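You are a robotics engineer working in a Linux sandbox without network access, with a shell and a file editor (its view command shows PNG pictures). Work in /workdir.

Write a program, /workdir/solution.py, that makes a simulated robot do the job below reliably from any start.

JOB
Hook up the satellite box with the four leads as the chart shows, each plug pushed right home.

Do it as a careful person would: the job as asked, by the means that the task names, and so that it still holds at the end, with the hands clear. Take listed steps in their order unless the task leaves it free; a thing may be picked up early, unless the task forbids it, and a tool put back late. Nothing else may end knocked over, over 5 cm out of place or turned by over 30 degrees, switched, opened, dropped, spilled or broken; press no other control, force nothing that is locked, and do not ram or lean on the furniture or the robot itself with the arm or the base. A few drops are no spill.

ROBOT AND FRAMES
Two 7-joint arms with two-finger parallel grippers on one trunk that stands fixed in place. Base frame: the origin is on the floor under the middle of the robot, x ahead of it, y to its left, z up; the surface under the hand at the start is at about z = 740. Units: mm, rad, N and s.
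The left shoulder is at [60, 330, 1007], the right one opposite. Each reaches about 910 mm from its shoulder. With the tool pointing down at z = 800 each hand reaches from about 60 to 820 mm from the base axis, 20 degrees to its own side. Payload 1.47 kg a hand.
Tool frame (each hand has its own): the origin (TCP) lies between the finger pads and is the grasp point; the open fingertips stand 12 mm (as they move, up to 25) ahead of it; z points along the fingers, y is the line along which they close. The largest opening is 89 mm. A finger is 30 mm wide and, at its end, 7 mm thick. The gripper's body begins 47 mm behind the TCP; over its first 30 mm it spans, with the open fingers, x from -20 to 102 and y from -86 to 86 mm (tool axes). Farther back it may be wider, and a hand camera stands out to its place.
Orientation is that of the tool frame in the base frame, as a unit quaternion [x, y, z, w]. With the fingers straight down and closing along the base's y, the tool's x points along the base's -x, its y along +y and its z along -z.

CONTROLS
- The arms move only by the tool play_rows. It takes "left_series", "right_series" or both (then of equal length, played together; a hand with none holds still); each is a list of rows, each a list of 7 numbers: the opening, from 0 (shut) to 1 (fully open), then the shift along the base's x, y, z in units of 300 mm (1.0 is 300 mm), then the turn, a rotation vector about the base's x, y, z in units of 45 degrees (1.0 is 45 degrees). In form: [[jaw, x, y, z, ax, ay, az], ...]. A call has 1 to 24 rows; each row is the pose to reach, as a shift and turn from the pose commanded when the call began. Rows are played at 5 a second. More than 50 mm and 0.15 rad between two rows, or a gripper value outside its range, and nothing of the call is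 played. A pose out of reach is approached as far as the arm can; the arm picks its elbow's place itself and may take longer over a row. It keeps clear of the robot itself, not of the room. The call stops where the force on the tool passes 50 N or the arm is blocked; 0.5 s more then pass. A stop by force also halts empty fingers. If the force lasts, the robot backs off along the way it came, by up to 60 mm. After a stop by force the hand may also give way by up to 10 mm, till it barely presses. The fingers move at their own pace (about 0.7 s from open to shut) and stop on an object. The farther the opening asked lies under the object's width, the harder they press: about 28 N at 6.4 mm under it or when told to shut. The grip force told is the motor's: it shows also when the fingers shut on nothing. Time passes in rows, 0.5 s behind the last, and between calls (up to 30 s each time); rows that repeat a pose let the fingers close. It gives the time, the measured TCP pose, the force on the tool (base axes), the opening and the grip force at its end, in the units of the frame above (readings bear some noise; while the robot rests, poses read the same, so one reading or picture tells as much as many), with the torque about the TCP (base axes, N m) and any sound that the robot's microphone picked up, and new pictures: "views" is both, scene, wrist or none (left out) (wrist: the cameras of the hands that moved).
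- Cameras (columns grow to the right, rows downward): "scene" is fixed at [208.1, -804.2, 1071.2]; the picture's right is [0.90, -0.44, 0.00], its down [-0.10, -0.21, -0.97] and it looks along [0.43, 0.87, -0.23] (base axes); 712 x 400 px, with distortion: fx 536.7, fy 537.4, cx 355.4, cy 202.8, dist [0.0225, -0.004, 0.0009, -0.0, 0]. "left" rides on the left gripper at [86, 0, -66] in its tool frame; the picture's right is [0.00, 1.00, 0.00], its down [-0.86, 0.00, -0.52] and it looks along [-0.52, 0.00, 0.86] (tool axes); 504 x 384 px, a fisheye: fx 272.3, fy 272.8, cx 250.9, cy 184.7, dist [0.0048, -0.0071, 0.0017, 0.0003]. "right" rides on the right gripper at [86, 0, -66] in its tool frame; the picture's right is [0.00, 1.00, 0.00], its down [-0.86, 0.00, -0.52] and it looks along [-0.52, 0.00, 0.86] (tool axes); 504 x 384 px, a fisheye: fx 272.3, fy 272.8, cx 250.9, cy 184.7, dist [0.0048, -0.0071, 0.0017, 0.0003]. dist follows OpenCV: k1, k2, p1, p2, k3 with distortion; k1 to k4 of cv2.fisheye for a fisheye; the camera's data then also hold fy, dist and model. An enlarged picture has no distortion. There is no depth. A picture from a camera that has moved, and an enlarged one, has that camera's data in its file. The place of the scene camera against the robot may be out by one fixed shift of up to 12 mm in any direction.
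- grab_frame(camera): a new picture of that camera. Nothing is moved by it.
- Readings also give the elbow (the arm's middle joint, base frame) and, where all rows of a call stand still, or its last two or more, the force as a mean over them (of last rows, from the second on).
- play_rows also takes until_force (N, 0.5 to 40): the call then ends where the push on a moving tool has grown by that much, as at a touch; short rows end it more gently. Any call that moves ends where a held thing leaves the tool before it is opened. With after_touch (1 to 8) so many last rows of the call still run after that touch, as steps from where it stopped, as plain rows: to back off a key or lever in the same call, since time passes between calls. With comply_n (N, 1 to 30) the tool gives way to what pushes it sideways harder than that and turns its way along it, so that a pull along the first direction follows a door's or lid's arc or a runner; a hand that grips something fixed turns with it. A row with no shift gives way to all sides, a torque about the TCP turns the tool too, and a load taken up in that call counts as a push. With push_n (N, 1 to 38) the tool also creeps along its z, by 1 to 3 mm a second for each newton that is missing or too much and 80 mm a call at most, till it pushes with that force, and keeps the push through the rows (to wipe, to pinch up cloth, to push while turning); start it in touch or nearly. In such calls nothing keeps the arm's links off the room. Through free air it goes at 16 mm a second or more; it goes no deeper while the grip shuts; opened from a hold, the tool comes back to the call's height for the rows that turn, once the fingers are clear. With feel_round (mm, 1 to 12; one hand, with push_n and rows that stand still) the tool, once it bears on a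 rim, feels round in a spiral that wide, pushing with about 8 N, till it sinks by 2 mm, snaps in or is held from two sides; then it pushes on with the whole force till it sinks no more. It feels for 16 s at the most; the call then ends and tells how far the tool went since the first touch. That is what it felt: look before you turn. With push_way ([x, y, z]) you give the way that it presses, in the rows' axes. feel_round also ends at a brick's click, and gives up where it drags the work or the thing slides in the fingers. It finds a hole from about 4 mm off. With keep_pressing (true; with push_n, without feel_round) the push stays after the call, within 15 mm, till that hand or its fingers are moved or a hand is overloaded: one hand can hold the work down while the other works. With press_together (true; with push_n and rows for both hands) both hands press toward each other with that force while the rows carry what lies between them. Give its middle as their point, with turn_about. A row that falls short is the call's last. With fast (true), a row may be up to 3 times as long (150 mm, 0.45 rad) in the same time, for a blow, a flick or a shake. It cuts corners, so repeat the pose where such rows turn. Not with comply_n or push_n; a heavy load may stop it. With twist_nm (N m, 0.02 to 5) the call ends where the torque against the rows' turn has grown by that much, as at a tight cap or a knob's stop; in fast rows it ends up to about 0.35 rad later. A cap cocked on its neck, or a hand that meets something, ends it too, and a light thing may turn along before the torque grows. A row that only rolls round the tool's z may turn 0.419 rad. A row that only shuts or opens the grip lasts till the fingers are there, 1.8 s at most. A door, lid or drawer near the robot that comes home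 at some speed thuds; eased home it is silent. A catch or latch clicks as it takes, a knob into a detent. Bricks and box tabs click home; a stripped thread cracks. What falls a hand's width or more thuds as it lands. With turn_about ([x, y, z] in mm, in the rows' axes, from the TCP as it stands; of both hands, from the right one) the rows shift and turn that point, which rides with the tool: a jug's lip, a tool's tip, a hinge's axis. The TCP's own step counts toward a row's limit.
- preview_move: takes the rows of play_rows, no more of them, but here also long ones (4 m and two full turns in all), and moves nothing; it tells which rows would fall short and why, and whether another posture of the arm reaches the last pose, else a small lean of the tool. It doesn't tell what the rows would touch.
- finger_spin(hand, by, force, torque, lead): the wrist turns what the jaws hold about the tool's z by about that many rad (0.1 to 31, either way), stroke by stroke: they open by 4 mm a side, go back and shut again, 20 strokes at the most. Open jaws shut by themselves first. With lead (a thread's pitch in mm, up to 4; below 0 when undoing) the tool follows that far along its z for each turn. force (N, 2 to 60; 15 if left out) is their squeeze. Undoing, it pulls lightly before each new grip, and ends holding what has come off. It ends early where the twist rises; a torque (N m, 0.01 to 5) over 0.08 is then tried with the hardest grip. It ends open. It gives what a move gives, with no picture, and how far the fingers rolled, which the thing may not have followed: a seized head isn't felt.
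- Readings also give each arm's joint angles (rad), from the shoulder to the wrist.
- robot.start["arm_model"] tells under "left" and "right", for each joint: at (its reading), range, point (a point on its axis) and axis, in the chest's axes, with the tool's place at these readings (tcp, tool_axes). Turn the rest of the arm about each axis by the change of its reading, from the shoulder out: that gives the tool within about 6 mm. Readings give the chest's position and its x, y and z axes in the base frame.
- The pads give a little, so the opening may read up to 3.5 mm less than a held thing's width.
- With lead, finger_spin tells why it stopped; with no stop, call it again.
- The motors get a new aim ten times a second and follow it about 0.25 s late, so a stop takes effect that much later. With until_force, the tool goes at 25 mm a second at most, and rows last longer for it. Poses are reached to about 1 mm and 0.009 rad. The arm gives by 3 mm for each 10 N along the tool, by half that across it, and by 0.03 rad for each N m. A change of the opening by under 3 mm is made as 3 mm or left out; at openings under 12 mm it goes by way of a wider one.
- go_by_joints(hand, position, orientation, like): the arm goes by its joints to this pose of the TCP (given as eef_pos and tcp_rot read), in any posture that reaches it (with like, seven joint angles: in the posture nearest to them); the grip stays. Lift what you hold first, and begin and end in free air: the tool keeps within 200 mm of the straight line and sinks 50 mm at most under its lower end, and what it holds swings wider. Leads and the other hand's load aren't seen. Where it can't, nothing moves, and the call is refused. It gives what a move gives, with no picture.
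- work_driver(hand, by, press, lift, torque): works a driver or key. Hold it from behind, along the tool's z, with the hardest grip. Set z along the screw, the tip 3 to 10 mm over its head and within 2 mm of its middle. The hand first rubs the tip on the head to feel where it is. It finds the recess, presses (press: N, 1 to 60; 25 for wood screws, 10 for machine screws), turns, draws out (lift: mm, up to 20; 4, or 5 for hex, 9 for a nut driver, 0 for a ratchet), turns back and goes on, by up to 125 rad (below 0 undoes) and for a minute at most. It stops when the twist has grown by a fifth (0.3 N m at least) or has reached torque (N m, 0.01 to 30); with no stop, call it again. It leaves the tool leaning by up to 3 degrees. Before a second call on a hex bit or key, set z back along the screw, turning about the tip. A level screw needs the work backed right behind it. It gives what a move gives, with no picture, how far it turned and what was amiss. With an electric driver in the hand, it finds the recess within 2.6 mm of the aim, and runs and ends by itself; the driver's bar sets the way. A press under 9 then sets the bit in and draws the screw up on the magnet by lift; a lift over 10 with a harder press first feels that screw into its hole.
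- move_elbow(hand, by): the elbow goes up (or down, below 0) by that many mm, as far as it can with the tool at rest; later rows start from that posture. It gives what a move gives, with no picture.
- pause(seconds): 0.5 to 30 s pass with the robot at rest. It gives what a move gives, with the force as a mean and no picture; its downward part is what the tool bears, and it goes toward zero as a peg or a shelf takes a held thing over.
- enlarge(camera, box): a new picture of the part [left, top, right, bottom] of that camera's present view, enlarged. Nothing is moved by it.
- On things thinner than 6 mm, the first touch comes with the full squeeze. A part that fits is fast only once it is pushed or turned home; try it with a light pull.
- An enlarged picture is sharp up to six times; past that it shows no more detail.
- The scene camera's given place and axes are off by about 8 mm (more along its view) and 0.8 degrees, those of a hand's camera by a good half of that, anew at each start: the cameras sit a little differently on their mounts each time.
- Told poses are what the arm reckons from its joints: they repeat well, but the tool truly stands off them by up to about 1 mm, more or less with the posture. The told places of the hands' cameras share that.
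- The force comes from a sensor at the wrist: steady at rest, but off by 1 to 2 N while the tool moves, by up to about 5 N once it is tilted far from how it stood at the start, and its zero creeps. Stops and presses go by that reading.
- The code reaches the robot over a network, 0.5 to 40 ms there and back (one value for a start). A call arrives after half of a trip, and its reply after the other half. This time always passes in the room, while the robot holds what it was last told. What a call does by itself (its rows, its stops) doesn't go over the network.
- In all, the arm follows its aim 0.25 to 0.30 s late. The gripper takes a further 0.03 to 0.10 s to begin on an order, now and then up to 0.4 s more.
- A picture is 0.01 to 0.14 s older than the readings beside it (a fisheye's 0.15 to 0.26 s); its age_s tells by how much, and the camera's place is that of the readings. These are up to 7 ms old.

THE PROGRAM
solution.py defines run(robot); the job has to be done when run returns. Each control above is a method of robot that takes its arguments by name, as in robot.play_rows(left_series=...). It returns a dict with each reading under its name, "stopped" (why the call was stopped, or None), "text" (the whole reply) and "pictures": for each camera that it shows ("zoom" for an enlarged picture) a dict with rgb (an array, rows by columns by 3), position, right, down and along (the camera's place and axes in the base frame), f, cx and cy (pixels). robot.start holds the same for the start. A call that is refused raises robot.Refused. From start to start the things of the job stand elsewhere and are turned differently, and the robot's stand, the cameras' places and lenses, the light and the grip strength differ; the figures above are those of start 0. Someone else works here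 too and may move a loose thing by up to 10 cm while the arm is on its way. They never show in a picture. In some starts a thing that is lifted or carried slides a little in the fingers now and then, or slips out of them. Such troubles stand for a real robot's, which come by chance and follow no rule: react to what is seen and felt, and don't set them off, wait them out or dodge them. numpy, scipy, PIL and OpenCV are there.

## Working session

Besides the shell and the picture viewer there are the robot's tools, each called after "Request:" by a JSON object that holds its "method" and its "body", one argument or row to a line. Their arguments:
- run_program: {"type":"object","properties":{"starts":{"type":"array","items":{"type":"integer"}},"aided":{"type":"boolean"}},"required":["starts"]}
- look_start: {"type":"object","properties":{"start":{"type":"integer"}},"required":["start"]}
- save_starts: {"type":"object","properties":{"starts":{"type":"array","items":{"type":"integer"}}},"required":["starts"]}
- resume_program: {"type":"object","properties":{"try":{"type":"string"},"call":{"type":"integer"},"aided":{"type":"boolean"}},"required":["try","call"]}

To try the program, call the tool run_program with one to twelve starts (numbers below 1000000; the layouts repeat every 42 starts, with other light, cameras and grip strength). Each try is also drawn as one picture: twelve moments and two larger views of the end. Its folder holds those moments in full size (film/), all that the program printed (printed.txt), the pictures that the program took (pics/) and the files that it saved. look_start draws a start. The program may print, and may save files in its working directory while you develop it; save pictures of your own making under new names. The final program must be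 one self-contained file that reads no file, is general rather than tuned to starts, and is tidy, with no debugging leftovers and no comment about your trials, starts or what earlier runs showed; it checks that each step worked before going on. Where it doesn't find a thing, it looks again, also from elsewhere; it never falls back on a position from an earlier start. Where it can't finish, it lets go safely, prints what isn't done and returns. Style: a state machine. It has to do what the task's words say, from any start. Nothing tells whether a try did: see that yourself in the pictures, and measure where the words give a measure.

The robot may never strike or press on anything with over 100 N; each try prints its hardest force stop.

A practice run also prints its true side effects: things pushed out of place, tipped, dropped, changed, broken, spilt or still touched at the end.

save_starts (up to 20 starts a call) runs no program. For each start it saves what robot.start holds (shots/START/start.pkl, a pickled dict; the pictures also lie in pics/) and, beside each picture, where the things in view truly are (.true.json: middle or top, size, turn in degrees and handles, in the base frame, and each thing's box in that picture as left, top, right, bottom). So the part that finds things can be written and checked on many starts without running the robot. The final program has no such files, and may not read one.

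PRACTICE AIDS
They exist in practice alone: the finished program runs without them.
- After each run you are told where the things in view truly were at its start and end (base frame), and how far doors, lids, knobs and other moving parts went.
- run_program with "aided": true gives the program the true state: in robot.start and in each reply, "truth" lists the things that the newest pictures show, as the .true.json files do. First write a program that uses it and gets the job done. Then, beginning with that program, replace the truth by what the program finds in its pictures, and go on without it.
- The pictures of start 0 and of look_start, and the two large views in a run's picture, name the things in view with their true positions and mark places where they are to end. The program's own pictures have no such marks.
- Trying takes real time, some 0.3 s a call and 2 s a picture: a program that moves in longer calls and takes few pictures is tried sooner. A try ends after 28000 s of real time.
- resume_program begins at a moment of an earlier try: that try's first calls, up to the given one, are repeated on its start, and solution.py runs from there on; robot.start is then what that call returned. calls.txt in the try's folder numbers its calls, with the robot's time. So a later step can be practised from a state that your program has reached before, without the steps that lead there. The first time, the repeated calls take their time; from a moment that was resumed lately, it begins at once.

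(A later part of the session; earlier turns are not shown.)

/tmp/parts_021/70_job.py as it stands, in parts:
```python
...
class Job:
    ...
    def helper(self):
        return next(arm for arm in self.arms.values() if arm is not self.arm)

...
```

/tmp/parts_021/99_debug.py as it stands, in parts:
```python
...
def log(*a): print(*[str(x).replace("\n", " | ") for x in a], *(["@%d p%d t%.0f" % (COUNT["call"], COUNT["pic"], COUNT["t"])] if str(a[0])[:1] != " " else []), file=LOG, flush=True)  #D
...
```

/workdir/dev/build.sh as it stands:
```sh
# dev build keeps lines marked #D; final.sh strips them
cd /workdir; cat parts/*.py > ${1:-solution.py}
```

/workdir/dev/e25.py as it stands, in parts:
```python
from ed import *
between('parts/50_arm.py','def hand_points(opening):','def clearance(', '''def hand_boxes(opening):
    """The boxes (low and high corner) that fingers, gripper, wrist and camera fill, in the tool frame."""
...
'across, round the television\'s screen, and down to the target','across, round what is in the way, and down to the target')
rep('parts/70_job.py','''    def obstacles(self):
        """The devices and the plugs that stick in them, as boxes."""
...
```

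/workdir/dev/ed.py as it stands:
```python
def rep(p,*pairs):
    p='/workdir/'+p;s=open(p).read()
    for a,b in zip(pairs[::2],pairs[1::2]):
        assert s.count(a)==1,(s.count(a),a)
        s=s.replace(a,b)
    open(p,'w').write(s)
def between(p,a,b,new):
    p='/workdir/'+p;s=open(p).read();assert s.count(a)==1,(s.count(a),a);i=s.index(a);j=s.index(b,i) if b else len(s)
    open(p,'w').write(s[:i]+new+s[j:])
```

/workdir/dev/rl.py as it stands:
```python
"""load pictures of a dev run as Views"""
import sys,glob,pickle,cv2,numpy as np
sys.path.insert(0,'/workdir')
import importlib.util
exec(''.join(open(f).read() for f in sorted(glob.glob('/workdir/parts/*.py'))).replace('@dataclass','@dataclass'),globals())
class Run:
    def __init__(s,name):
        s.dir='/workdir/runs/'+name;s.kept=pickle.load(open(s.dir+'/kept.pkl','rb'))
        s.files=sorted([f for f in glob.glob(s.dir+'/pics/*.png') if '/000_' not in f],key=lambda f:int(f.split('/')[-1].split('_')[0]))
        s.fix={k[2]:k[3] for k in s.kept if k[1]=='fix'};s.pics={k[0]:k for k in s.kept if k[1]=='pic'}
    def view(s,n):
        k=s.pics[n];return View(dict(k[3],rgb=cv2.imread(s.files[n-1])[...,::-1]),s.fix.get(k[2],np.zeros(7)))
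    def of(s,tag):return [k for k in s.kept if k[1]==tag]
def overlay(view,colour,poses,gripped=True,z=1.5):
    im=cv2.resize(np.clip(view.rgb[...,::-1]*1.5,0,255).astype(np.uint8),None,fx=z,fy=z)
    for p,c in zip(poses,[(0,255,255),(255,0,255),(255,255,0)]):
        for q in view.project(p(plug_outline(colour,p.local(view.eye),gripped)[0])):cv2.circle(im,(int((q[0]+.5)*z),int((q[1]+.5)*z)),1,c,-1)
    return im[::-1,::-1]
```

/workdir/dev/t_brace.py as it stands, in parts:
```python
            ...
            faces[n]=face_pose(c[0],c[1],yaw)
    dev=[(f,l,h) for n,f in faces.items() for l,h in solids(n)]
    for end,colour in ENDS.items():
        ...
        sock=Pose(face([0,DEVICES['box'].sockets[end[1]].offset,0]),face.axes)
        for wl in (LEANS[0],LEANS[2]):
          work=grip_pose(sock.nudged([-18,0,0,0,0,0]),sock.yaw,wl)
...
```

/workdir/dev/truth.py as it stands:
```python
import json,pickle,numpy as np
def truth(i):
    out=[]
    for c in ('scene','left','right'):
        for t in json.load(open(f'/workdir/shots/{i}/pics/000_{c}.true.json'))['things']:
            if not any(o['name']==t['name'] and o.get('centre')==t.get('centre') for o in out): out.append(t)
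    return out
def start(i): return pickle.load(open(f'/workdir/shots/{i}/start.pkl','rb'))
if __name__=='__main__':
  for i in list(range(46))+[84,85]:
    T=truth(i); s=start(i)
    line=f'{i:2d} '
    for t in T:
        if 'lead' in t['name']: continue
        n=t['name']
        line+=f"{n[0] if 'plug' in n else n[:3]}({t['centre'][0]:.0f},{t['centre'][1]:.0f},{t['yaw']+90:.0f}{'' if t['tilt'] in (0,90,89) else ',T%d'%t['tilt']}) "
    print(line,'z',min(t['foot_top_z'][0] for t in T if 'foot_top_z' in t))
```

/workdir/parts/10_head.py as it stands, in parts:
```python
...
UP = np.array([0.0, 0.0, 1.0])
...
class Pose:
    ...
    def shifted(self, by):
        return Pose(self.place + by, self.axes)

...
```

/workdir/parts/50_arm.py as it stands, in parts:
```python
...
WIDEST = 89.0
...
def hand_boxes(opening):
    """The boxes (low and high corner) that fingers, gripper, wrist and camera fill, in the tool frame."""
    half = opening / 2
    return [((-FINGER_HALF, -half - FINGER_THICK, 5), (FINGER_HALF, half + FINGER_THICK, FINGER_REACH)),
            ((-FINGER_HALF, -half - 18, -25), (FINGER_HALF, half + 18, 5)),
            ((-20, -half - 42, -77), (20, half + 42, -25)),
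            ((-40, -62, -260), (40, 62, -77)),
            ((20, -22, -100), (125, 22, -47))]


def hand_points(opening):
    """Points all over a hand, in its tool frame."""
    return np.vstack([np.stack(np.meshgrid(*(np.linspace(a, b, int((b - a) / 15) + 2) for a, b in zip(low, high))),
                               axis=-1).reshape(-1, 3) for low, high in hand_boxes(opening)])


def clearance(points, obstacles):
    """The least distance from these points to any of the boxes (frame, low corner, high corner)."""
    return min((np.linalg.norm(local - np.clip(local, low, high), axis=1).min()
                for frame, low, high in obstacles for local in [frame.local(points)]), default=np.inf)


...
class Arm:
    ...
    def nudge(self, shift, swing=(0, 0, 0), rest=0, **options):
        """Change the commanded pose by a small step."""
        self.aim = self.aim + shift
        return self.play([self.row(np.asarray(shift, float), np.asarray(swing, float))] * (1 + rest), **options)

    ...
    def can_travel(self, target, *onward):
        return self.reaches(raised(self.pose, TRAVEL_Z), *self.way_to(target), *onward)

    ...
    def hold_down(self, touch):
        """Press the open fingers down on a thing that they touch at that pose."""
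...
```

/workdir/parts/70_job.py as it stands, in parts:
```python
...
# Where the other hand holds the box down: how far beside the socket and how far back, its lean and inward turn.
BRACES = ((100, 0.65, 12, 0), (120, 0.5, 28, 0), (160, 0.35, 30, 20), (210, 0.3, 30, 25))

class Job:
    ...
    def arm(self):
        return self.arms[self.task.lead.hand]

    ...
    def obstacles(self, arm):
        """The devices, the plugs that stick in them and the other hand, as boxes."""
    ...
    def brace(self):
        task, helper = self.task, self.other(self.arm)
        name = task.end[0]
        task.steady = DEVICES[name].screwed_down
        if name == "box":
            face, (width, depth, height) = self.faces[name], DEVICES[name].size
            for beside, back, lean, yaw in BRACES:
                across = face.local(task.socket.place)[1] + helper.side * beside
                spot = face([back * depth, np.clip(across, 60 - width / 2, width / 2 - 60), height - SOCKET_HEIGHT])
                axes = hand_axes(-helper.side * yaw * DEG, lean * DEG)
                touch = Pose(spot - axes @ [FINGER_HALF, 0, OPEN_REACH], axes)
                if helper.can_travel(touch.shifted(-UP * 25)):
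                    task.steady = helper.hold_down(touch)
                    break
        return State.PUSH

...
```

```bash
cd /workdir && sed -i "s/^    dev=\[(f,l,h)/    if 'box' not in faces or 'television' not in faces: print('skip',i,list(faces));continue\n    dev=[(f,l,h)/" dev/t_brace.py && time python3 dev/t_brace.py
```

```text
skip 3 ['box']
skip 4 ['television']
skip 13 []
skip 14 ['television', 'speaker']
skip 15 []
skip 16 ['television']
skip 17 []
skip 20 ['box']
skip 21 ['box']
skip 25 ['box']
skip 26 []
skip 27 []
skip 31 []
skip 38 []
skip 39 ['box']
skip 41 []
('green', 0, 2) {'z920': 20, 'direct': 5, 'z980': 1} [  0.0   0.0 112.6 112.6] 7.0
('green', 0, 20) {'direct': 26} [  0.0   0.0 112.6 112.6] 7.0
('green', 1, 2) {'direct': 16, 'none': 8, 'z980': 2} [  0.0   0.0 137.5 137.5] 10.0
('green', 1, 20) {'direct': 26} [  0.0   0.0 137.5 137.5] 10.0
('green', 2, 2) {'direct': 26} [ 17.5  17.4 189.2 189.2] 29.0
('green', 2, 20) {'direct': 26} [ 25.0  24.3 189.2 189.2] 29.0
('green', 3, 2) {'direct': 26} [ 16.3  15.6 196.1 196.1] 29.0
('green', 3, 20) {'direct': 26} [ 26.4  26.0 196.1 196.1] 29.0
('red', 0, 2) {'none': 2, 'z920': 13, 'z980': 6, 'direct': 5} [ 0.0  0.0 11.1  5.7] 37.0
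('red', 0, 20) {'direct': 16, 'z920': 7, 'z980': 3} [ 0.0  0.0 11.1  5.7] 37.0
('red', 1, 2) {'direct': 25, 'none': 1} [0.0 0.0 0.0 0.0] 29.0
('red', 1, 20) {'direct': 23, 'z920': 2, 'z980': 1} [0.0 0.0 0.0 0.0] 29.0
('red', 2, 2) {'direct': 26} [0.0 0.0 4.5 0.0] 34.0
('red', 2, 20) {'z920': 25, 'direct': 1} [0.0 0.0 4.5 4.5] 29.0
('red', 3, 2) {'direct': 26} [0.0 0.0 7.4 0.2] 34.0
('red', 3, 20) {'direct': 14, 'z920': 11, 'z980': 1} [0.0 0.0 7.4 2.9] 29.0
('white', 0, 2) {'z920': 10, 'direct': 16} [  0.0   0.0 104.9  33.2] 34.0
('white', 0, 20) {'direct': 25, 'z920': 1} [  0.0   0.0 104.9  33.2] 34.0
('white', 1, 2) {'direct': 24, 'none': 2} [ 0.0  0.0 90.3 46.5] 34.0
('white', 1, 20) {'direct': 26} [ 0.0  0.0 90.3 46.5] 34.0
('white', 2, 2) {'direct': 26} [15.6 15.6 54.2 26.5] 34.0
('white', 2, 20) {'direct': 26} [22.8 22.1 54.2 26.5] 34.0
('white', 3, 2) {'direct': 23, 'z920': 3} [64.8 64.0  9.2  9.2] 11.0
('white', 3, 20) {'direct': 23, 'z920': 3} [71.8 71.6  9.2  9.2] 11.0
('yellow', 0, 2) {'z920': 16, 'direct': 10} [ 0.0  0.0 64.6 64.6] 10.0
('yellow', 0, 20) {'direct': 26} [ 0.0  0.0 64.6 64.6] 10.0
('yellow', 1, 2) {'direct': 17, 'none': 6, 'z920': 2, 'z980': 1} [ 0.0  0.0 88.3 88.3] 11.0
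('yellow', 1, 20) {'direct': 26} [ 0.0  0.0 88.3 88.3] 11.0
('yellow', 2, 2) {'direct': 26} [ 17.5  17.4 142.0 142.0] 29.0
('yellow', 2, 20) {'direct': 26} [ 25.0  24.3 142.0 142.0] 29.0
('yellow', 3, 2) {'direct': 26} [ 65.3  64.0 196.1 196.1] 29.0
('yellow', 3, 20) {'direct': 26} [ 73.8  73.7 196.1 196.1] 29.0
0.30208253860473633
real	1m6.352s
user	1m5.585s
sys	0m0.086s
```

```bash
cd /workdir; ls runs/024_start127/film; cat dev/x2.py | head -40
```

```text
00_0s.png
01_30s.png
02_69s.png
03_97s.png
04_136s.png
05_175s.png
06_245s.png
07_304s.png
08_420s.png
09_518s.png
10_678s.png
11_730s.png
def run(robot):
    L, R = Arm.__new__(Arm), Arm.__new__(Arm)
    for a, h in ((L, "left"), (R, "right")):
        a.robot, a.hand, a.side, a.sounds = robot, h, SIDE[h], set(); a.read(robot.start); a.tare()
    L.opening, R.opening = WIDEST, 0.0
    R.idle_force = np.zeros(3); R.aim = R.pose.place + [5, 0, 0]; R.ease_off()
    face = face_pose(522.9, 106.6, 0)
    for off, lean, back in CONFIGS:
        axes = hand_axes(0, lean * DEG)
        touch = Pose(face([back * 150, -120 + off, 28]) - axes @ [FINGER_HALF, 0, 12], axes)
        above = touch.shifted(UP * 25)
        print("config", off, lean, back)
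        if not (L.can_travel(above, touch) and L.travel(above) and L.move(touch.shifted(UP * 4), pace=10, rest=2)): continue
        L.tare(); out = []
        for k in range(12):
            if L.load[2] > 30: break
            L.nudge(np.array([-1.0 if L.load[2] > 2 else 0, 0, -3.0]), rest=2); out.append(round(L.load[2]))
        print(out, L.pose.place - touch.place, L.load, L.width)
        x0 = R.pose.place[0]; out = []
        for k in range(22):
            R.nudge(np.r_[2.0, 0.2 * R.load[1:]], rest=2); out.append((round(R.pose.place[0] - x0, 1).item(), round(-R.load[0])))
            if R.load[0] < -33 or R.pose.place[0] - x0 > (11 if (off, lean, back) == CONFIGS[0] else 4): break
        L.read(robot.pause(seconds=0.5)); print(out, L.load)
        R.ease_off(); L.move(L.pose.shifted(UP * 30))
CONFIGS = [(150, 15, 0.6), (120, 15, 0.65), (90, 10, 0.7), (150, 35, 0.4), (190, 15, 0.6)]
```

View /workdir/runs/024_start127/film.png

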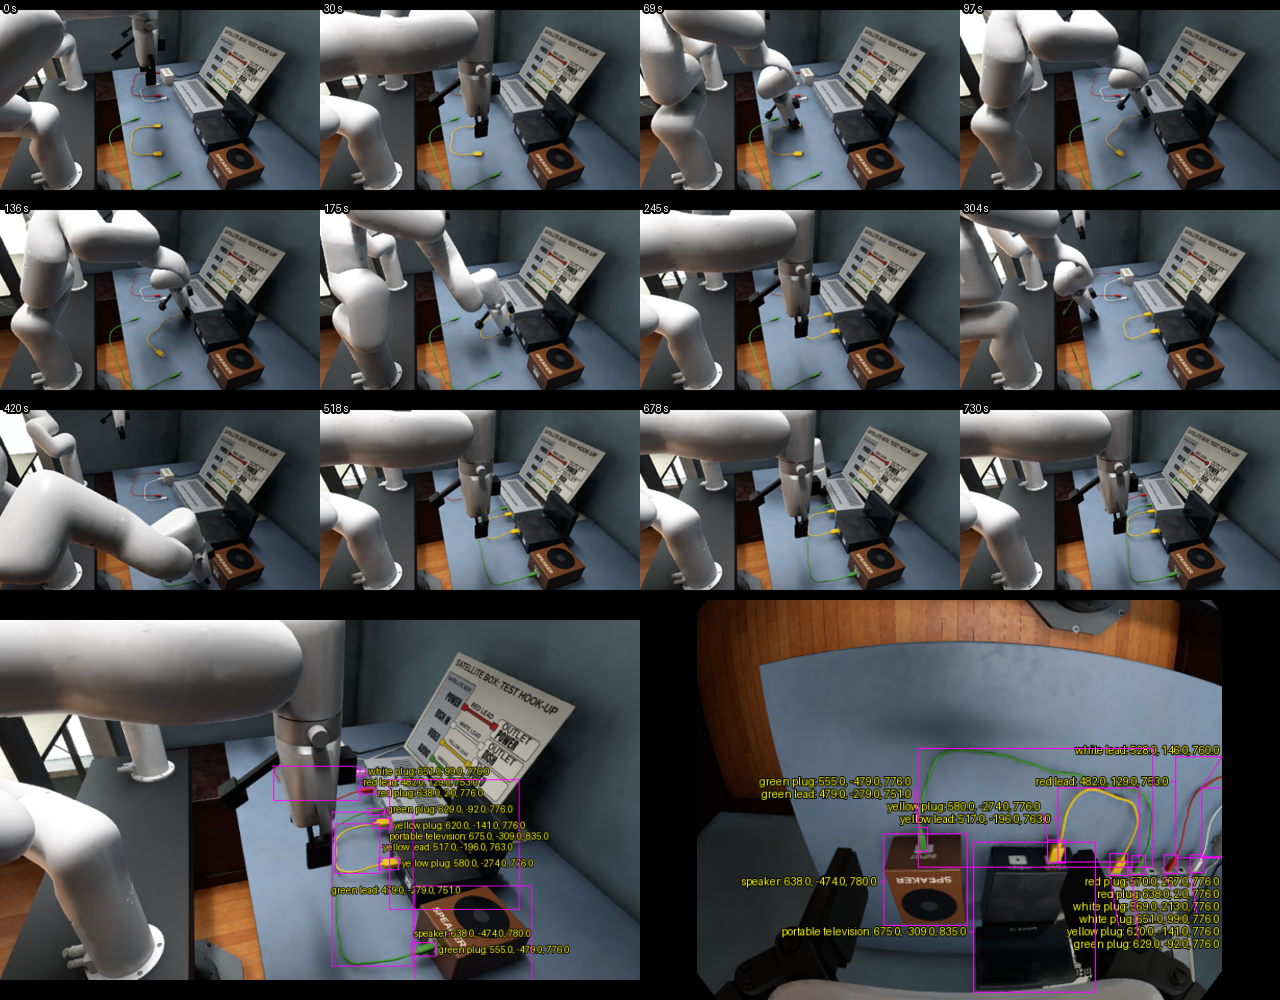

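```bash
cd /workdir/dev && cat > e26.py <<'EOF'
from ed import *
rep('parts/50_arm.py','''            ((-40, -62, -260), (40, 62, -77)),
''','''            ((-38, -60, -140), (38, 60, -77)),
            ((-42, -42, -260), (42, 42, -140)),
''')
rep('parts/70_job.py','((100, 0.65, 12, 0), (120, 0.5, 28, 0),','((100, 0.65, 12, 10), (120, 0.5, 28, 10),')
EOF
PYTHONPATH=. python3 e26.py; cd ..; python3 dev/truth.py | grep -o "sat([^)]*)" | tr '\n' ' '; sed -i "s/print('skip',i,list(faces));//; s/(LEANS\[0\],LEANS\[2\])/LEANS/" dev/t_brace.py; python3 dev/t_brace.py
```

```text
sat(746,60,2) sat(686,-39,-1) sat(604,152,-2) sat(719,18,8) sat(709,174,5) sat(673,156,-3) sat(627,2,-2) sat(610,18,2) sat(598,107,0) sat(720,59,-8) sat(678,69,5) sat(707,15,4) sat(657,67,5) sat(577,6,-1) sat(705,22,11) sat(733,-38,1) sat(703,61,5) sat(632,-43,5) sat(762,110,-5) sat(666,9,2) sat(626,157,1) sat(633,11,3) sat(752,118,7) sat(648,70,6) sat(679,10,2) sat(609,17,5) sat(608,76,6) sat(700,128,13) sat(670,-30,7) sat(749,62,-4) sat(626,111,-2) sat(746,60,2) sat(686,-39,-1) sat(604,152,-2) sat(686,-39,-1) ('green', 0, 2) {'direct': 24, 'z920': 2} [ 17.6   8.1 110.8 110.8] 10.0
('green', 0, 10) {'direct': 26} [ 21.6  16.3 110.8 110.8] 10.0
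('green', 0, 20) {'direct': 26} [ 22.3  22.2 110.8 110.8] 10.0
('green', 1, 2) {'z920': 4, 'none': 9, 'direct': 13} [  0.0   0.0 138.7 138.7] 10.0
('green', 1, 10) {'z920': 4, 'direct': 22} [  1.3   1.3 138.7 138.7] 10.0
('green', 1, 20) {'direct': 26} [ 16.3  16.3 138.7 138.7] 10.0
('green', 2, 2) {'direct': 26} [ 19.8  19.8 189.2 189.2] 29.0
('green', 2, 10) {'direct': 26} [ 23.2  23.0 189.2 189.2] 29.0
('green', 2, 20) {'direct': 26} [ 27.2  26.8 189.2 189.2] 29.0
('green', 3, 2) {'direct': 26} [ 18.9  18.1 196.1 196.1] 29.0
('green', 3, 10) {'direct': 26} [ 23.2  23.2 196.1 196.1] 29.0
('green', 3, 20) {'direct': 26} [ 28.6  28.5 196.1 196.1] 29.0
('red', 0, 2) {'z920': 13, 'direct': 8, 'z980': 5} [11.2  8.0 13.0  8.0] 2.0
('red', 0, 10) {'direct': 14, 'z920': 7, 'z980': 5} [11.2  9.3 13.0  8.0] 2.0
('red', 0, 20) {'direct': 14, 'z920': 7, 'z980': 5} [11.2 11.2 13.0  8.0] 2.0
('red', 1, 2) {'none': 10, 'z920': 5, 'direct': 10, 'z980': 1} [0.0 0.0 0.0 0.0] 11.0
('red', 1, 10) {'z920': 15, 'direct': 10, 'z980': 1} [0.0 0.0 0.0 0.0] 11.0
('red', 1, 20) {'direct': 23, 'z920': 2, 'z980': 1} [14.5 14.5  0.0  0.0] 11.0
('red', 2, 2) {'direct': 26} [0.0 0.0 4.5 0.0] 34.0
('red', 2, 10) {'direct': 25, 'z980': 1} [0.0 0.0 4.5 0.0] 34.0
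('red', 2, 20) {'z920': 20, 'direct': 6} [0.2 0.0 4.5 4.5] 29.0
('red', 3, 2) {'direct': 26} [0.0 0.0 7.4 0.2] 34.0
('red', 3, 10) {'direct': 26} [0.0 0.0 7.4 0.2] 34.0
('red', 3, 20) {'z920': 15, 'direct': 10, 'z980': 1} [0.0 0.0 7.4 7.4] 11.0
('white', 0, 2) {'direct': 26} [ 11.2   8.7 104.5  26.4] 34.0
('white', 0, 10) {'direct': 26} [ 11.2  11.2 104.5  26.4] 34.0
('white', 0, 20) {'direct': 26} [ 11.2  11.2 104.5  26.4] 34.0
('white', 1, 2) {'none': 9, 'z920': 9, 'z980': 4, 'direct': 4} [ 0.0  0.0 90.9 49.8] 34.0
('white', 1, 10) {'direct': 25, 'z920': 1} [ 0.0  0.0 90.9 37.8] 34.0
('white', 1, 20) {'direct': 26} [16.3 16.3 90.9 37.8] 34.0
('white', 2, 2) {'direct': 26} [17.9 17.8 54.2 26.5] 34.0
('white', 2, 10) {'direct': 26} [20.1 19.6 54.2 26.5] 34.0
('white', 2, 20) {'direct': 26} [25.2 24.9 54.2 26.5] 34.0
('white', 3, 2) {'direct': 23, 'z920': 3} [67.1 66.3  9.2  9.2] 11.0
('white', 3, 10) {'direct': 23, 'z920': 3} [70.2 70.1  9.2  9.2] 11.0
('white', 3, 20) {'direct': 23, 'z920': 3} [74.0 73.9  9.2  9.2] 11.0
('yellow', 0, 2) {'direct': 26} [17.6  8.0 61.3 61.3] 10.0
('yellow', 0, 10) {'direct': 26} [21.6 21.5 61.3 61.3] 10.0
('yellow', 0, 20) {'direct': 26} [22.3 22.2 61.3 61.3] 10.0
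('yellow', 1, 2) {'z920': 4, 'none': 9, 'direct': 13} [ 0.0  0.0 89.5 89.5] 29.0
('yellow', 1, 10) {'direct': 26} [ 1.3  1.3 89.5 89.5] 29.0
('yellow', 1, 20) {'direct': 26} [16.3 16.3 89.5 89.5] 29.0
('yellow', 2, 2) {'direct': 26} [ 19.8  19.8 142.0 142.0] 29.0
('yellow', 2, 10) {'direct': 26} [ 23.2  23.0 142.0 142.0] 29.0
('yellow', 2, 20) {'direct': 26} [ 27.2  26.8 142.0 142.0] 29.0
('yellow', 3, 2) {'direct': 26} [ 67.6  66.3 196.1 196.1] 29.0
('yellow', 3, 10) {'direct': 26} [ 70.9  70.1 196.1 196.1] 29.0
('yellow', 3, 20) {'direct': 26} [ 76.2  76.2 196.1 196.1] 29.0
0.3148844242095947
```

```bash
cd /workdir/dev && cat > e27.py <<'EOF'
from ed import *
rep('parts/70_job.py','((100, 0.65, 12, 10), (120, 0.5, 28, 10),','((100, 0.65, 12, 10), (105, 0.55, 20, 10), (120, 0.5, 28, 10),',
'''                if helper.can_travel(touch.shifted(-UP * 25)):
                    task.steady = helper.hold_down(touch)
                    break
''','''                room = clearance(touch.shifted(UP * 20)(hand_points(WIDEST)), self.obstacles(helper))
                log("   brace", beside, round(room, 1))  #D
                if room > 4 and helper.can_travel(touch.shifted(-UP * 25)):
                    task.steady = helper.hold_down(touch)
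                    self.arm.nudge([0, 0, 0], rest=2)
                    break
''')
EOF
PYTHONPATH=. python3 e27.py; cd ..; sed -i "s/for wl in LEANS/for wl in LEANS[:2]/" dev/t_brace.py; python3 dev/t_brace.py | grep ", 1, "; sh dev/build.sh
```

```text
('green', 1, 10) {'direct': 25, 'z920': 1} [ 10.5   8.6 119.9 119.9] 10.0
('green', 1, 20) {'direct': 26} [ 26.7  22.5 119.9 119.9] 10.0
('red', 1, 10) {'z920': 9, 'direct': 15, 'z980': 2} [10.6  8.5  9.6  9.0] 1.0
('red', 1, 20) {'direct': 20, 'z920': 4, 'z980': 2} [15.6 15.6  9.6  9.0] 1.0
('white', 1, 10) {'direct': 26} [ 10.6  10.6 104.4  36.2] 34.0
('white', 1, 20) {'direct': 26} [ 15.6  15.6 104.4  36.2] 34.0
('yellow', 1, 10) {'direct': 26} [10.5 10.5 71.8 71.8] 29.0
('yellow', 1, 20) {'direct': 26} [26.7 26.6 71.8 71.8] 29.0
```

Request:
{"method": "run_program", "body": {
  "starts": [169,178,168,170,185,186,187,188,189,190,191,202]
}}

```text
start 169: the program ran to its end; ended at 793 s after 610 calls; force stops 0; side effects: none; picture: runs/025_start169/film.png
truly, at the start (base frame, mm): red lead middle [436.0, 250.0, 743.0]; red plug middle [591.0, 357.0, 746.0], turned -106.0 degrees; red plug middle [513.0, 77.0, 747.0], turned -106.0 degrees; white lead middle [455.0, 119.0, 743.0]; white plug middle [539.0, 198.0, 747.0], turned -91.0 degrees; white plug middle [536.0, 38.0, 747.0], turned -91.0 degrees; yellow lead middle [343.0, -225.0, 743.0]; yellow plug middle [443.0, -168.0, 746.0], turned -104.0 degrees; yellow plug middle [404.0, -323.0, 746.0], turned -104.0 degrees; green lead middle [279.0, -290.0, 724.0]; green plug middle [356.0, -90.0, 746.0], turned -76.0 degrees; green plug middle [442.0, -429.0, 746.0], turned -78.0 degrees; portable television middle [672.0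, -309.0, 835.0], turned -93.0 degrees; speaker middle [635.0, -474.0, 780.0], turned -86.0 degrees; satellite box middle [686.0, -39.0, 772.0], turned -91.0 degrees
truly, at the end (base frame, mm): red lead middle [463.0, 126.0, 753.0]; red plug middle [570.0, 267.0, 776.0], turned -90.0 degrees; red plug middle [599.0, -12.0, 776.0], turned -90.0 degrees; white lead middle [501.0, 143.0, 759.0]; white plug middle [569.0, 213.0, 776.0], turned -90.0 degrees; white plug middle [599.0, 83.0, 776.0], turned -90.0 degrees; yellow lead middle [503.0, -210.0, 761.0]; yellow plug middle [597.0, -158.0, 776.0], turned -91.0 degrees; yellow plug middle [580.0, -274.0, 776.0], turned -93.0 degrees; green lead middle [457.0, -291.0, 751.0]; green plug middle [600.0, -109.0, 776.0], turned -90.0 degrees; green plug middle [556.0, -479.0, 776.0], turned -86.0 degrees; speaker middle [639.0, -474.0, 780.0], turned -86.0 degrees; portable television middle [675.0, -309.0, 835.0], turned -93.0 degrees

start 178: the program ran to its end; ended at 699 s after 573 calls; force stops 0; side effects: none; picture: runs/025_start178/film.png
truly, at the start (base frame, mm): red lead middle [431.0, 262.0, 742.0]; red plug middle [563.0, 397.0, 746.0], turned -95.0 degrees; red plug middle [539.0, 108.0, 746.0], turned -95.0 degrees; white lead middle [481.0, 225.0, 743.0]; white plug middle [567.0, 301.0, 747.0], turned -93.0 degrees; white plug middle [560.0, 141.0, 747.0], turned -93.0 degrees; yellow lead middle [429.0, -172.0, 745.0]; yellow plug middle [540.0, -127.0, 746.0], turned -106.0 degrees; yellow plug middle [480.0, -264.0, 747.0], turned -102.0 degrees; green lead middle [457.0, -151.0, 742.0]; green plug middle [573.0, 31.0, 746.0], turned -84.0 degrees; green plug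 middle [595.0, -318.0, 746.0], turned -87.0 degrees
truly, at the end (base frame, mm): red lead middle [505.0, 238.0, 753.0]; red plug middle [620.0, 367.0, 776.0], turned -90.0 degrees; red plug middle [637.0, 96.0, 776.0], turned -98.0 degrees; white lead middle [550.0, 251.0, 760.0]; white plug middle [619.0, 313.0, 776.0], turned -90.0 degrees; white plug middle [650.0, 191.0, 776.0], turned -97.0 degrees; yellow lead middle [534.0, -105.0, 762.0]; yellow plug middle [617.0, -48.0, 776.0], turned -98.0 degrees; yellow plug middle [621.0, -169.0, 776.0], turned -90.0 degrees; green lead middle [520.0, -148.0, 752.0]; green plug middle [627.0, 1.0, 776.0], turned -98.0 degrees; green plug middle [669.0, -346.0, 776.0], turned -117.0 degrees; speaker middle [743.0, -384.0, 780.0], turned -117.0 degrees; portable television middle [718.0, -200.0, 835.0], turned -91.0 degrees

start 168: the program ran to its end; ended at 816 s after 649 calls; force stops 0; side effects: none; picture: runs/025_start168/film.png
truly, at the start (base frame, mm): red lead middle [531.0, 350.0, 742.0]; red plug middle [685.0, 458.0, 746.0], turned -105.0 degrees; red plug middle [609.0, 178.0, 746.0], turned -105.0 degrees; white lead middle [455.0, 260.0, 744.0]; white plug middle [553.0, 321.0, 748.0], turned -101.0 degrees; white plug middle [521.0, 166.0, 747.0], turned -101.0 degrees; yellow lead middle [510.0, -28.0, 743.0]; yellow plug middle [601.0, 42.0, 746.0], turned -95.0 degrees; yellow plug middle [583.0, -116.0, 746.0], turned -96.0 degrees; green lead middle [379.0, -105.0, 717.0]; green plug middle [515.0, 56.0, 748.0], turned -94.0 degrees; green plug middle [480.0, -289.0, 748.0], turned -97.0 degrees; portable television middle [766.0, -200.0, 835.0], turned -90.0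 degrees; satellite box middle [746.0, 60.0, 772.0], turned -88.0 degrees
truly, at the end (base frame, mm): red lead middle [558.0, 218.0, 753.0]; red plug middle [670.0, 367.0, 776.0], turned -90.0 degrees; red plug middle [660.0, 82.0, 776.0], turned -87.0 degrees; white lead middle [579.0, 247.0, 759.0]; white plug middle [669.0, 313.0, 776.0], turned -90.0 degrees; white plug middle [655.0, 178.0, 776.0], turned -87.0 degrees; yellow lead middle [582.0, -118.0, 761.0]; yellow plug middle [665.0, -63.0, 776.0], turned -89.0 degrees; yellow plug middle [671.0, -169.0, 776.0], turned -90.0 degrees; green lead middle [593.0, -210.0, 751.0]; green plug middle [666.0, -13.0, 776.0], turned -87.0 degrees; green plug middle [759.0, -377.0, 776.0], turned -83.0 degrees

start 170: the program ran to its end; ended at 736 s after 582 calls; force stops 0; side effects: none; picture: runs/025_start170/film.png
truly, at the start (base frame, mm): red lead middle [276.0, 364.0, 742.0]; red plug middle [412.0, 495.0, 746.0], turned -96.0 degrees; red plug middle [380.0, 206.0, 746.0], turned -96.0 degrees; white lead middle [323.0, 371.0, 743.0]; white plug middle [421.0, 431.0, 747.0], turned -102.0 degrees; white plug middle [387.0, 275.0, 747.0], turned -102.0 degrees; yellow lead middle [323.0, -76.0, 743.0]; yellow plug middle [389.0, 19.0, 746.0], turned -79.0 degrees; yellow plug middle [420.0, -138.0, 746.0], turned -79.0 degrees; green lead middle [314.0, -39.0, 742.0]; green plug middle [439.0, 137.0, 746.0], turned -90.0 degrees; green plug middle [442.0, -213.0, 746.0], turned -90.0 degrees; portable television middle [588.0, -109.0, 835.0], turned -95.0 degrees; satellite box middle [604.0, 152.0, 772.0], turned -92.0 degrees; speaker middle [573.0, -283.0, 780.0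], turned -92.0 degrees; hook-up chart middle [825.0, 220.0, 909.0], turned -90.0 degrees
truly, at the end (base frame, mm): red lead middle [398.0, 323.0, 753.0]; red plug middle [520.0, 467.0, 776.0], turned -90.0 degrees; red plug middle [517.0, 180.0, 776.0], turned -91.0 degrees; white lead middle [435.0, 346.0, 761.0]; white plug middle [519.0, 413.0, 776.0], turned -90.0 degrees; white plug middle [519.0, 276.0, 776.0], turned -91.0 degrees; yellow lead middle [419.0, -9.0, 761.0]; yellow plug middle [513.0, 35.0, 776.0], turned -93.0 degrees; yellow plug middle [498.0, -68.0, 776.0], turned -96.0 degrees; green lead middle [381.0, -91.0, 751.0]; green plug middle [517.0, 84.0, 776.0], turned -91.0 degrees; green plug middle [492.0, -281.0, 776.0], turned -92.0 degrees; speaker middle [575.0, -284.0, 780.0], turned -92.0 degrees; portable television middle [591.0, -108.0, 835.0], turned -96.0 degrees

start 185: the program ran to its end; ended at 859 s after 653 calls; force stops 0; side effects: none; picture: runs/025_start185/film.png
truly, at the start (base frame, mm): red lead middle [473.0, 181.0, 742.0]; red plug middle [597.0, 322.0, 746.0], turned -91.0 degrees; red plug middle [590.0, 33.0, 746.0], turned -91.0 degrees; white lead middle [538.0, 183.0, 743.0]; white plug middle [636.0, 242.0, 747.0], turned -103.0 degrees; white plug middle [600.0, 86.0, 747.0], turned -103.0 degrees; yellow lead middle [489.0, -179.0, 743.0]; yellow plug middle [575.0, -102.0, 746.0], turned -92.0 degrees; yellow plug middle [569.0, -262.0, 746.0], turned -92.0 degrees; green lead middle [367.0, -185.0, 712.0]; green plug middle [482.0, -12.0, 748.0], turned -88.0 degrees; green plug middle [484.0, -356.0, 748.0], turned -91.0 degrees; portable television middle [740.0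, -252.0, 835.0], turned -96.0 degrees
truly, at the end (base frame, mm): red lead middle [541.0, 174.0, 752.0]; red plug middle [670.0, 317.0, 776.0], turned -90.0 degrees; red plug middle [653.0, 36.0, 776.0], turned -87.0 degrees; white lead middle [574.0, 199.0, 761.0]; white plug middle [669.0, 263.0, 776.0], turned -90.0 degrees; white plug middle [647.0, 132.0, 776.0], turned -86.0 degrees; yellow lead middle [569.0, -155.0, 761.0]; yellow plug middle [661.0, -109.0, 776.0], turned -88.0 degrees; yellow plug middle [648.0, -211.0, 776.0], turned -96.0 degrees; green lead middle [558.0, -234.0, 751.0]; green plug middle [661.0, -59.0, 776.0], turned -87.0 degrees; green plug middle [711.0, -420.0, 776.0], turned -104.0 degrees

start 186: the program ran to its end; ended at 730 s after 587 calls; force stops 0; side effects: none; picture: runs/025_start186/film.png
truly, at the start (base frame, mm): red lead middle [356.0, 242.0, 742.0]; red plug middle [496.0, 367.0, 746.0], turned -98.0 degrees; red plug middle [454.0, 81.0, 746.0], turned -98.0 degrees; white lead middle [408.0, 273.0, 743.0]; white plug middle [511.0, 323.0, 747.0], turned -108.0 degrees; white plug middle [462.0, 171.0, 747.0], turned -108.0 degrees; yellow lead middle [391.0, -170.0, 745.0]; yellow plug middle [427.0, -65.0, 746.0], turned -68.0 degrees; yellow plug middle [503.0, -203.0, 746.0], turned -65.0 degrees; green lead middle [408.0, -213.0, 743.0]; green plug middle [458.0, -5.0, 746.0], turned -66.0 degrees; green plug middle [582.0, -332.0, 746.0], turned -70.0 degrees; portable television middle [639.0, -200.0, 835.0], turned -92.0 degrees; satellite box middle [657.0, 67.0, 772.0], turned -85.0 degrees; speaker middle [720.0, -371.0, 780.0], turned -84.0 degrees
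truly, at the end (base frame, mm): red lead middle [449.0, 220.0, 753.0]; red plug middle [570.0, 367.0, 776.0], turned -90.0 degrees; red plug middle [568.0, 84.0, 776.0], turned -85.0 degrees; white lead middle [480.0, 245.0, 762.0]; white plug middle [569.0, 313.0, 776.0], turned -90.0 degrees; white plug middle [558.0, 180.0, 776.0], turned -85.0 degrees; yellow lead middle [479.0, -111.0, 758.0]; yellow plug middle [581.0, -61.0, 776.0], turned -86.0 degrees; yellow plug middle [546.0, -166.0, 776.0], turned -91.0 degrees; green lead middle [488.0, -207.0, 753.0]; green plug middle [579.0, -11.0, 776.0], turned -85.0 degrees; green plug middle [638.0, -380.0, 776.0], turned -84.0 degrees; portable television middle [642.0, -200.0, 835.0], turned -92.0 degrees; speaker middle [721.0, -370.0, 780.0], turned -84.0 degrees

start 187: the program ran to its end; ended at 719 s after 594 calls; force stops 0; side effects: none; picture: runs/025_start187/film.png
truly, at the start (base frame, mm): red lead middle [326.0, 162.0, 743.0]; red plug middle [447.0, 307.0, 746.0], turned -90.0 degrees; red plug middle [445.0, 16.0, 746.0], turned -91.0 degrees; white lead middle [300.0, 209.0, 744.0]; white plug middle [395.0, 269.0, 747.0], turned -102.0 degrees; white plug middle [368.0, 113.0, 748.0], turned -104.0 degrees; yellow lead middle [303.0, -217.0, 743.0]; yellow plug middle [361.0, -118.0, 746.0], turned -74.0 degrees; yellow plug middle [405.0, -272.0, 746.0], turned -74.0 degrees; green lead middle [268.0, -220.0, 742.0]; green plug middle [399.0, -48.0, 746.0], turned -91.0 degrees; green plug middle [390.0, -398.0, 746.0], turned -91.0 degrees; portable television middle [615.0, -250.0, 835.0], turned -90.0 degrees; satellite box middle [577.0, 6.0, 772.0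], turned -91.0 degrees; speaker middle [656.0, -422.0, 780.0], turned -98.0 degrees; hook-up chart middle [818.0, 3.0, 909.0], turned -90.0 degrees
truly, at the end (base frame, mm): red lead middle [398.0, 162.0, 754.0]; red plug middle [520.0, 317.0, 776.0], turned -90.0 degrees; red plug middle [493.0, 34.0, 776.0], turned -91.0 degrees; white lead middle [424.0, 202.0, 757.0]; white plug middle [519.0, 263.0, 776.0], turned -90.0 degrees; white plug middle [495.0, 130.0, 776.0], turned -91.0 degrees; yellow lead middle [420.0, -171.0, 761.0]; yellow plug middle [490.0, -112.0, 776.0], turned -92.0 degrees; yellow plug middle [521.0, -220.0, 776.0], turned -90.0 degrees; green lead middle [420.0, -238.0, 751.0]; green plug middle [493.0, -62.0, 776.0], turned -91.0 degrees; green plug middle [595.0, -413.0, 776.0], turned -98.0 degrees; portable television middle [618.0, -250.0, 835.0], turned -90.0 degrees; speaker middle [678.0, -425.0, 780.0], turned -98.0 degrees

start 188: the program ran to its end; ended at 760 s after 598 calls; force stops 0; side effects: none; picture: runs/025_start188/film.png
truly, at the start (base frame, mm): red lead middle [423.0, 205.0, 742.0]; red plug middle [568.0, 332.0, 746.0], turned -99.0 degrees; red plug middle [521.0, 54.0, 746.0], turned -96.0 degrees; white lead middle [440.0, 64.0, 744.0]; white plug middle [503.0, 160.0, 747.0], turned -78.0 degrees; white plug middle [539.0, 4.0, 747.0], turned -77.0 degrees; yellow lead middle [412.0, -209.0, 743.0]; yellow plug middle [490.0, -124.0, 746.0], turned -86.0 degrees; yellow plug middle [500.0, -284.0, 746.0], turned -86.0 degrees; green lead middle [320.0, -207.0, 712.0]; green plug middle [439.0, -37.0, 748.0], turned -89.0 degrees; green plug middle [434.0, -381.0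, 748.0], turned -92.0 degrees; satellite box middle [705.0, 22.0, 772.0], turned -79.0 degrees
truly, at the end (base frame, mm): red lead middle [501.0, 165.0, 752.0]; red plug middle [620.0, 317.0, 776.0], turned -90.0 degrees; red plug middle [616.0, 31.0, 776.0], turned -79.0 degrees; white lead middle [526.0, 191.0, 762.0]; white plug middle [619.0, 263.0, 776.0], turned -90.0 degrees; white plug middle [597.0, 125.0, 776.0], turned -79.0 degrees; yellow lead middle [555.0, -171.0, 761.0]; yellow plug middle [645.0, -112.0, 776.0], turned -80.0 degrees; yellow plug middle [638.0, -219.0, 776.0], turned -88.0 degrees; green lead middle [492.0, -238.0, 752.0]; green plug middle [637.0, -63.0, 776.0], turned -79.0 degrees; green plug middle [605.0, -417.0, 776.0], turned -95.0 degrees; speaker middle [689.0, -424.0, 780.0], turned -95.0 degrees

start 189: the program ran to its end; ended at 788 s after 614 calls; force stops 0; side effects: none; picture: runs/025_start189/film.png
truly, at the start (base frame, mm): red lead middle [358.0, 128.0, 739.0]; red plug middle [457.0, 289.0, 746.0], turned -82.0 degrees; red plug middle [498.0, 2.0, 746.0], turned -82.0 degrees; white lead middle [416.0, 118.0, 743.0]; white plug middle [472.0, 219.0, 747.0], turned -73.0 degrees; white plug middle [518.0, 66.0, 747.0], turned -73.0 degrees; yellow lead middle [437.0, -293.0, 743.0]; yellow plug middle [490.0, -190.0, 746.0], turned -71.0 degrees; yellow plug middle [542.0, -342.0, 746.0], turned -71.0 degrees; green lead middle [386.0, -214.0, 742.0]; green plug middle [534.0, -56.0, 746.0], turned -97.0 degrees; green plug middle [490.0, -403.0, 746.0], turned -97.0 degrees; portable television middle [741.0, -302.0, 835.0], turned -92.0 degrees
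truly, at the end (base frame, mm): red lead middle [514.0, 121.0, 753.0]; red plug middle [620.0, 267.0, 776.0], turned -90.0 degrees; red plug middle [648.0, -13.0, 776.0], turned -89.0 degrees; white lead middle [549.0, 143.0, 761.0]; white plug middle [619.0, 213.0, 776.0], turned -90.0 degrees; white plug middle [647.0, 83.0, 776.0], turned -89.0 degrees; yellow lead middle [572.0, -212.0, 760.0]; yellow plug middle [650.0, -159.0, 776.0], turned -90.0 degrees; yellow plug middle [666.0, -264.0, 776.0], turned -96.0 degrees; green lead middle [524.0, -270.0, 752.0]; green plug middle [652.0, -109.0, 776.0], turned -89.0 degrees; green plug middle [655.0, -459.0, 776.0], turned -104.0 degrees; speaker middle [736.0, -478.0, 780.0], turned -104.0 degrees

start 190: the program ran to its end; ended at 737 s after 570 calls; force stops 0; side effects: none; picture: runs/025_start190/film.png
truly, at the start (base frame, mm): red lead middle [437.0, 230.0, 743.0]; red plug middle [548.0, 377.0, 746.0], turned -86.0 degrees; red plug middle [566.0, 88.0, 746.0], turned -91.0 degrees; white lead middle [429.0, 254.0, 744.0]; white plug middle [539.0, 298.0, 747.0], turned -110.0 degrees; white plug middle [475.0, 150.0, 747.0], turned -111.0 degrees; yellow lead middle [400.0, -117.0, 743.0]; yellow plug middle [514.0, -100.0, 746.0], turned -125.0 degrees; yellow plug middle [422.0, -230.0, 746.0], turned -125.0 degrees; green lead middle [337.0, -188.0, 730.0]; green plug middle [394.0, 20.0, 746.0], turned -70.0 degrees; green plug middle [513.0, -309.0, 746.0], turned -70.0 degrees; satellite box middle [703.0, 61.0, 772.0], turned -85.0 degrees
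truly, at the end (base frame, mm): red lead middle [510.0, 220.0, 754.0]; red plug middle [620.0, 367.0, 776.0], turned -90.0 degrees; red plug middle [615.0, 81.0, 776.0], turned -85.0 degrees; white lead middle [530.0, 243.0, 759.0]; white plug middle [620.0, 313.0, 776.0], turned -90.0 degrees; white plug middle [606.0, 176.0, 776.0], turned -85.0 degrees; yellow lead middle [537.0, -123.0, 761.0]; yellow plug middle [626.0, -64.0, 776.0], turned -86.0 degrees; yellow plug middle [620.0, -179.0, 776.0], turned -90.0 degrees; green lead middle [559.0, -177.0, 752.0]; green plug middle [625.0, -15.0, 776.0], turned -85.0 degrees; green plug middle [748.0, -357.0, 776.0], turned -121.0 degrees; portable television middle [717.0, -209.0, 835.0], turned -90.0 degrees

start 191: the program ran to its end; ended at 776 s after 604 calls; force stops 0; side effects: none; picture: runs/025_start191/film.png
truly, at the start (base frame, mm): red lead middle [316.0, 131.0, 743.0]; red plug middle [391.0, 304.0, 746.0], turned -74.0 degrees; red plug middle [472.0, 25.0, 746.0], turned -74.0 degrees; white lead middle [292.0, 28.0, 743.0]; white plug middle [360.0, 121.0, 747.0], turned -80.0 degrees; white plug middle [387.0, -36.0, 747.0], turned -80.0 degrees; yellow lead middle [336.0, -245.0, 743.0]; yellow plug middle [435.0, -188.0, 746.0], turned -104.0 degrees; yellow plug middle [397.0, -343.0, 746.0], turned -104.0 degrees; green lead middle [282.0, -277.0, 742.0]; green plug middle [375.0, -82.0, 746.0], turned -80.0 degrees; green plug middle [438.0, -426.0, 746.0], turned -80.0 degrees; satellite box middle [632.0, -43.0, 772.0], turned -85.0 degrees; portable television middle [646.0, -308.0, 835.0], turned -91.0 degrees; hook-up chart middle [825.0, 20.0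, 909.0], turned -90.0 degrees; speaker middle [645.0, -495.0, 780.0], turned -101.0 degrees
truly, at the end (base frame, mm): red lead middle [426.0, 138.0, 753.0]; red plug middle [520.0, 267.0, 776.0], turned -90.0 degrees; red plug middle [542.0, -25.0, 776.0], turned -85.0 degrees; white lead middle [444.0, 135.0, 757.0]; white plug middle [519.0, 213.0, 776.0], turned -90.0 degrees; white plug middle [534.0, 71.0, 776.0], turned -85.0 degrees; yellow lead middle [467.0, -225.0, 761.0]; yellow plug middle [554.0, -170.0, 776.0], turned -86.0 degrees; yellow plug middle [551.0, -277.0, 776.0], turned -91.0 degrees; green lead middle [431.0, -294.0, 751.0]; green plug middle [553.0, -120.0, 776.0], turned -85.0 degrees; green plug middle [566.0, -480.0, 776.0], turned -101.0 degrees; speaker middle [648.0, -496.0, 780.0], turned -101.0 degrees; portable television middle [648.0, -308.0, 835.0], turned -91.0 degrees

start 202: the program ran to its end; ended at 724 s after 584 calls; force stops 0; side effects: none; picture: runs/025_start202/film.png
truly, at the start (base frame, mm): red lead middle [339.0, 165.0, 742.0]; red plug middle [452.0, 317.0, 746.0], turned -87.0 degrees; red plug middle [468.0, 27.0, 746.0], turned -87.0 degrees; white lead middle [358.0, 169.0, 743.0]; white plug middle [401.0, 275.0, 747.0], turned -66.0 degrees; white plug middle [466.0, 129.0, 747.0], turned -66.0 degrees; yellow lead middle [337.0, -209.0, 743.0]; yellow plug middle [381.0, -102.0, 746.0], turned -66.0 degrees; yellow plug middle [446.0, -248.0, 746.0], turned -66.0 degrees; green lead middle [323.0, -192.0, 742.0]; green plug middle [464.0, -28.0, 746.0], turned -95.0 degrees; green plug middle [435.0, -377.0, 746.0], turned -95.0 degrees; portable television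 middle [575.0, -253.0, 835.0], turned -94.0 degrees; satellite box middle [609.0, 17.0, 772.0], turned -85.0 degrees
truly, at the end (base frame, mm): red lead middle [401.0, 170.0, 752.0]; red plug middle [520.0, 317.0, 776.0], turned -90.0 degrees; red plug middle [522.0, 36.0, 776.0], turned -85.0 degrees; white lead middle [433.0, 196.0, 762.0]; white plug middle [519.0, 263.0, 776.0], turned -90.0 degrees; white plug middle [514.0, 131.0, 776.0], turned -85.0 degrees; yellow lead middle [424.0, -153.0, 761.0]; yellow plug middle [534.0, -109.0, 776.0], turned -86.0 degrees; yellow plug middle [484.0, -216.0, 776.0], turned -94.0 degrees; green lead middle [402.0, -246.0, 751.0]; green plug middle [533.0, -60.0, 776.0], turned -85.0 degrees; green plug middle [518.0, -433.0, 776.0], turned -90.0 degrees; speaker middle [602.0, -434.0, 780.0], turned -90.0 degrees; portable television middle [578.0, -253.0, 835.0], turned -94.0 degrees
```

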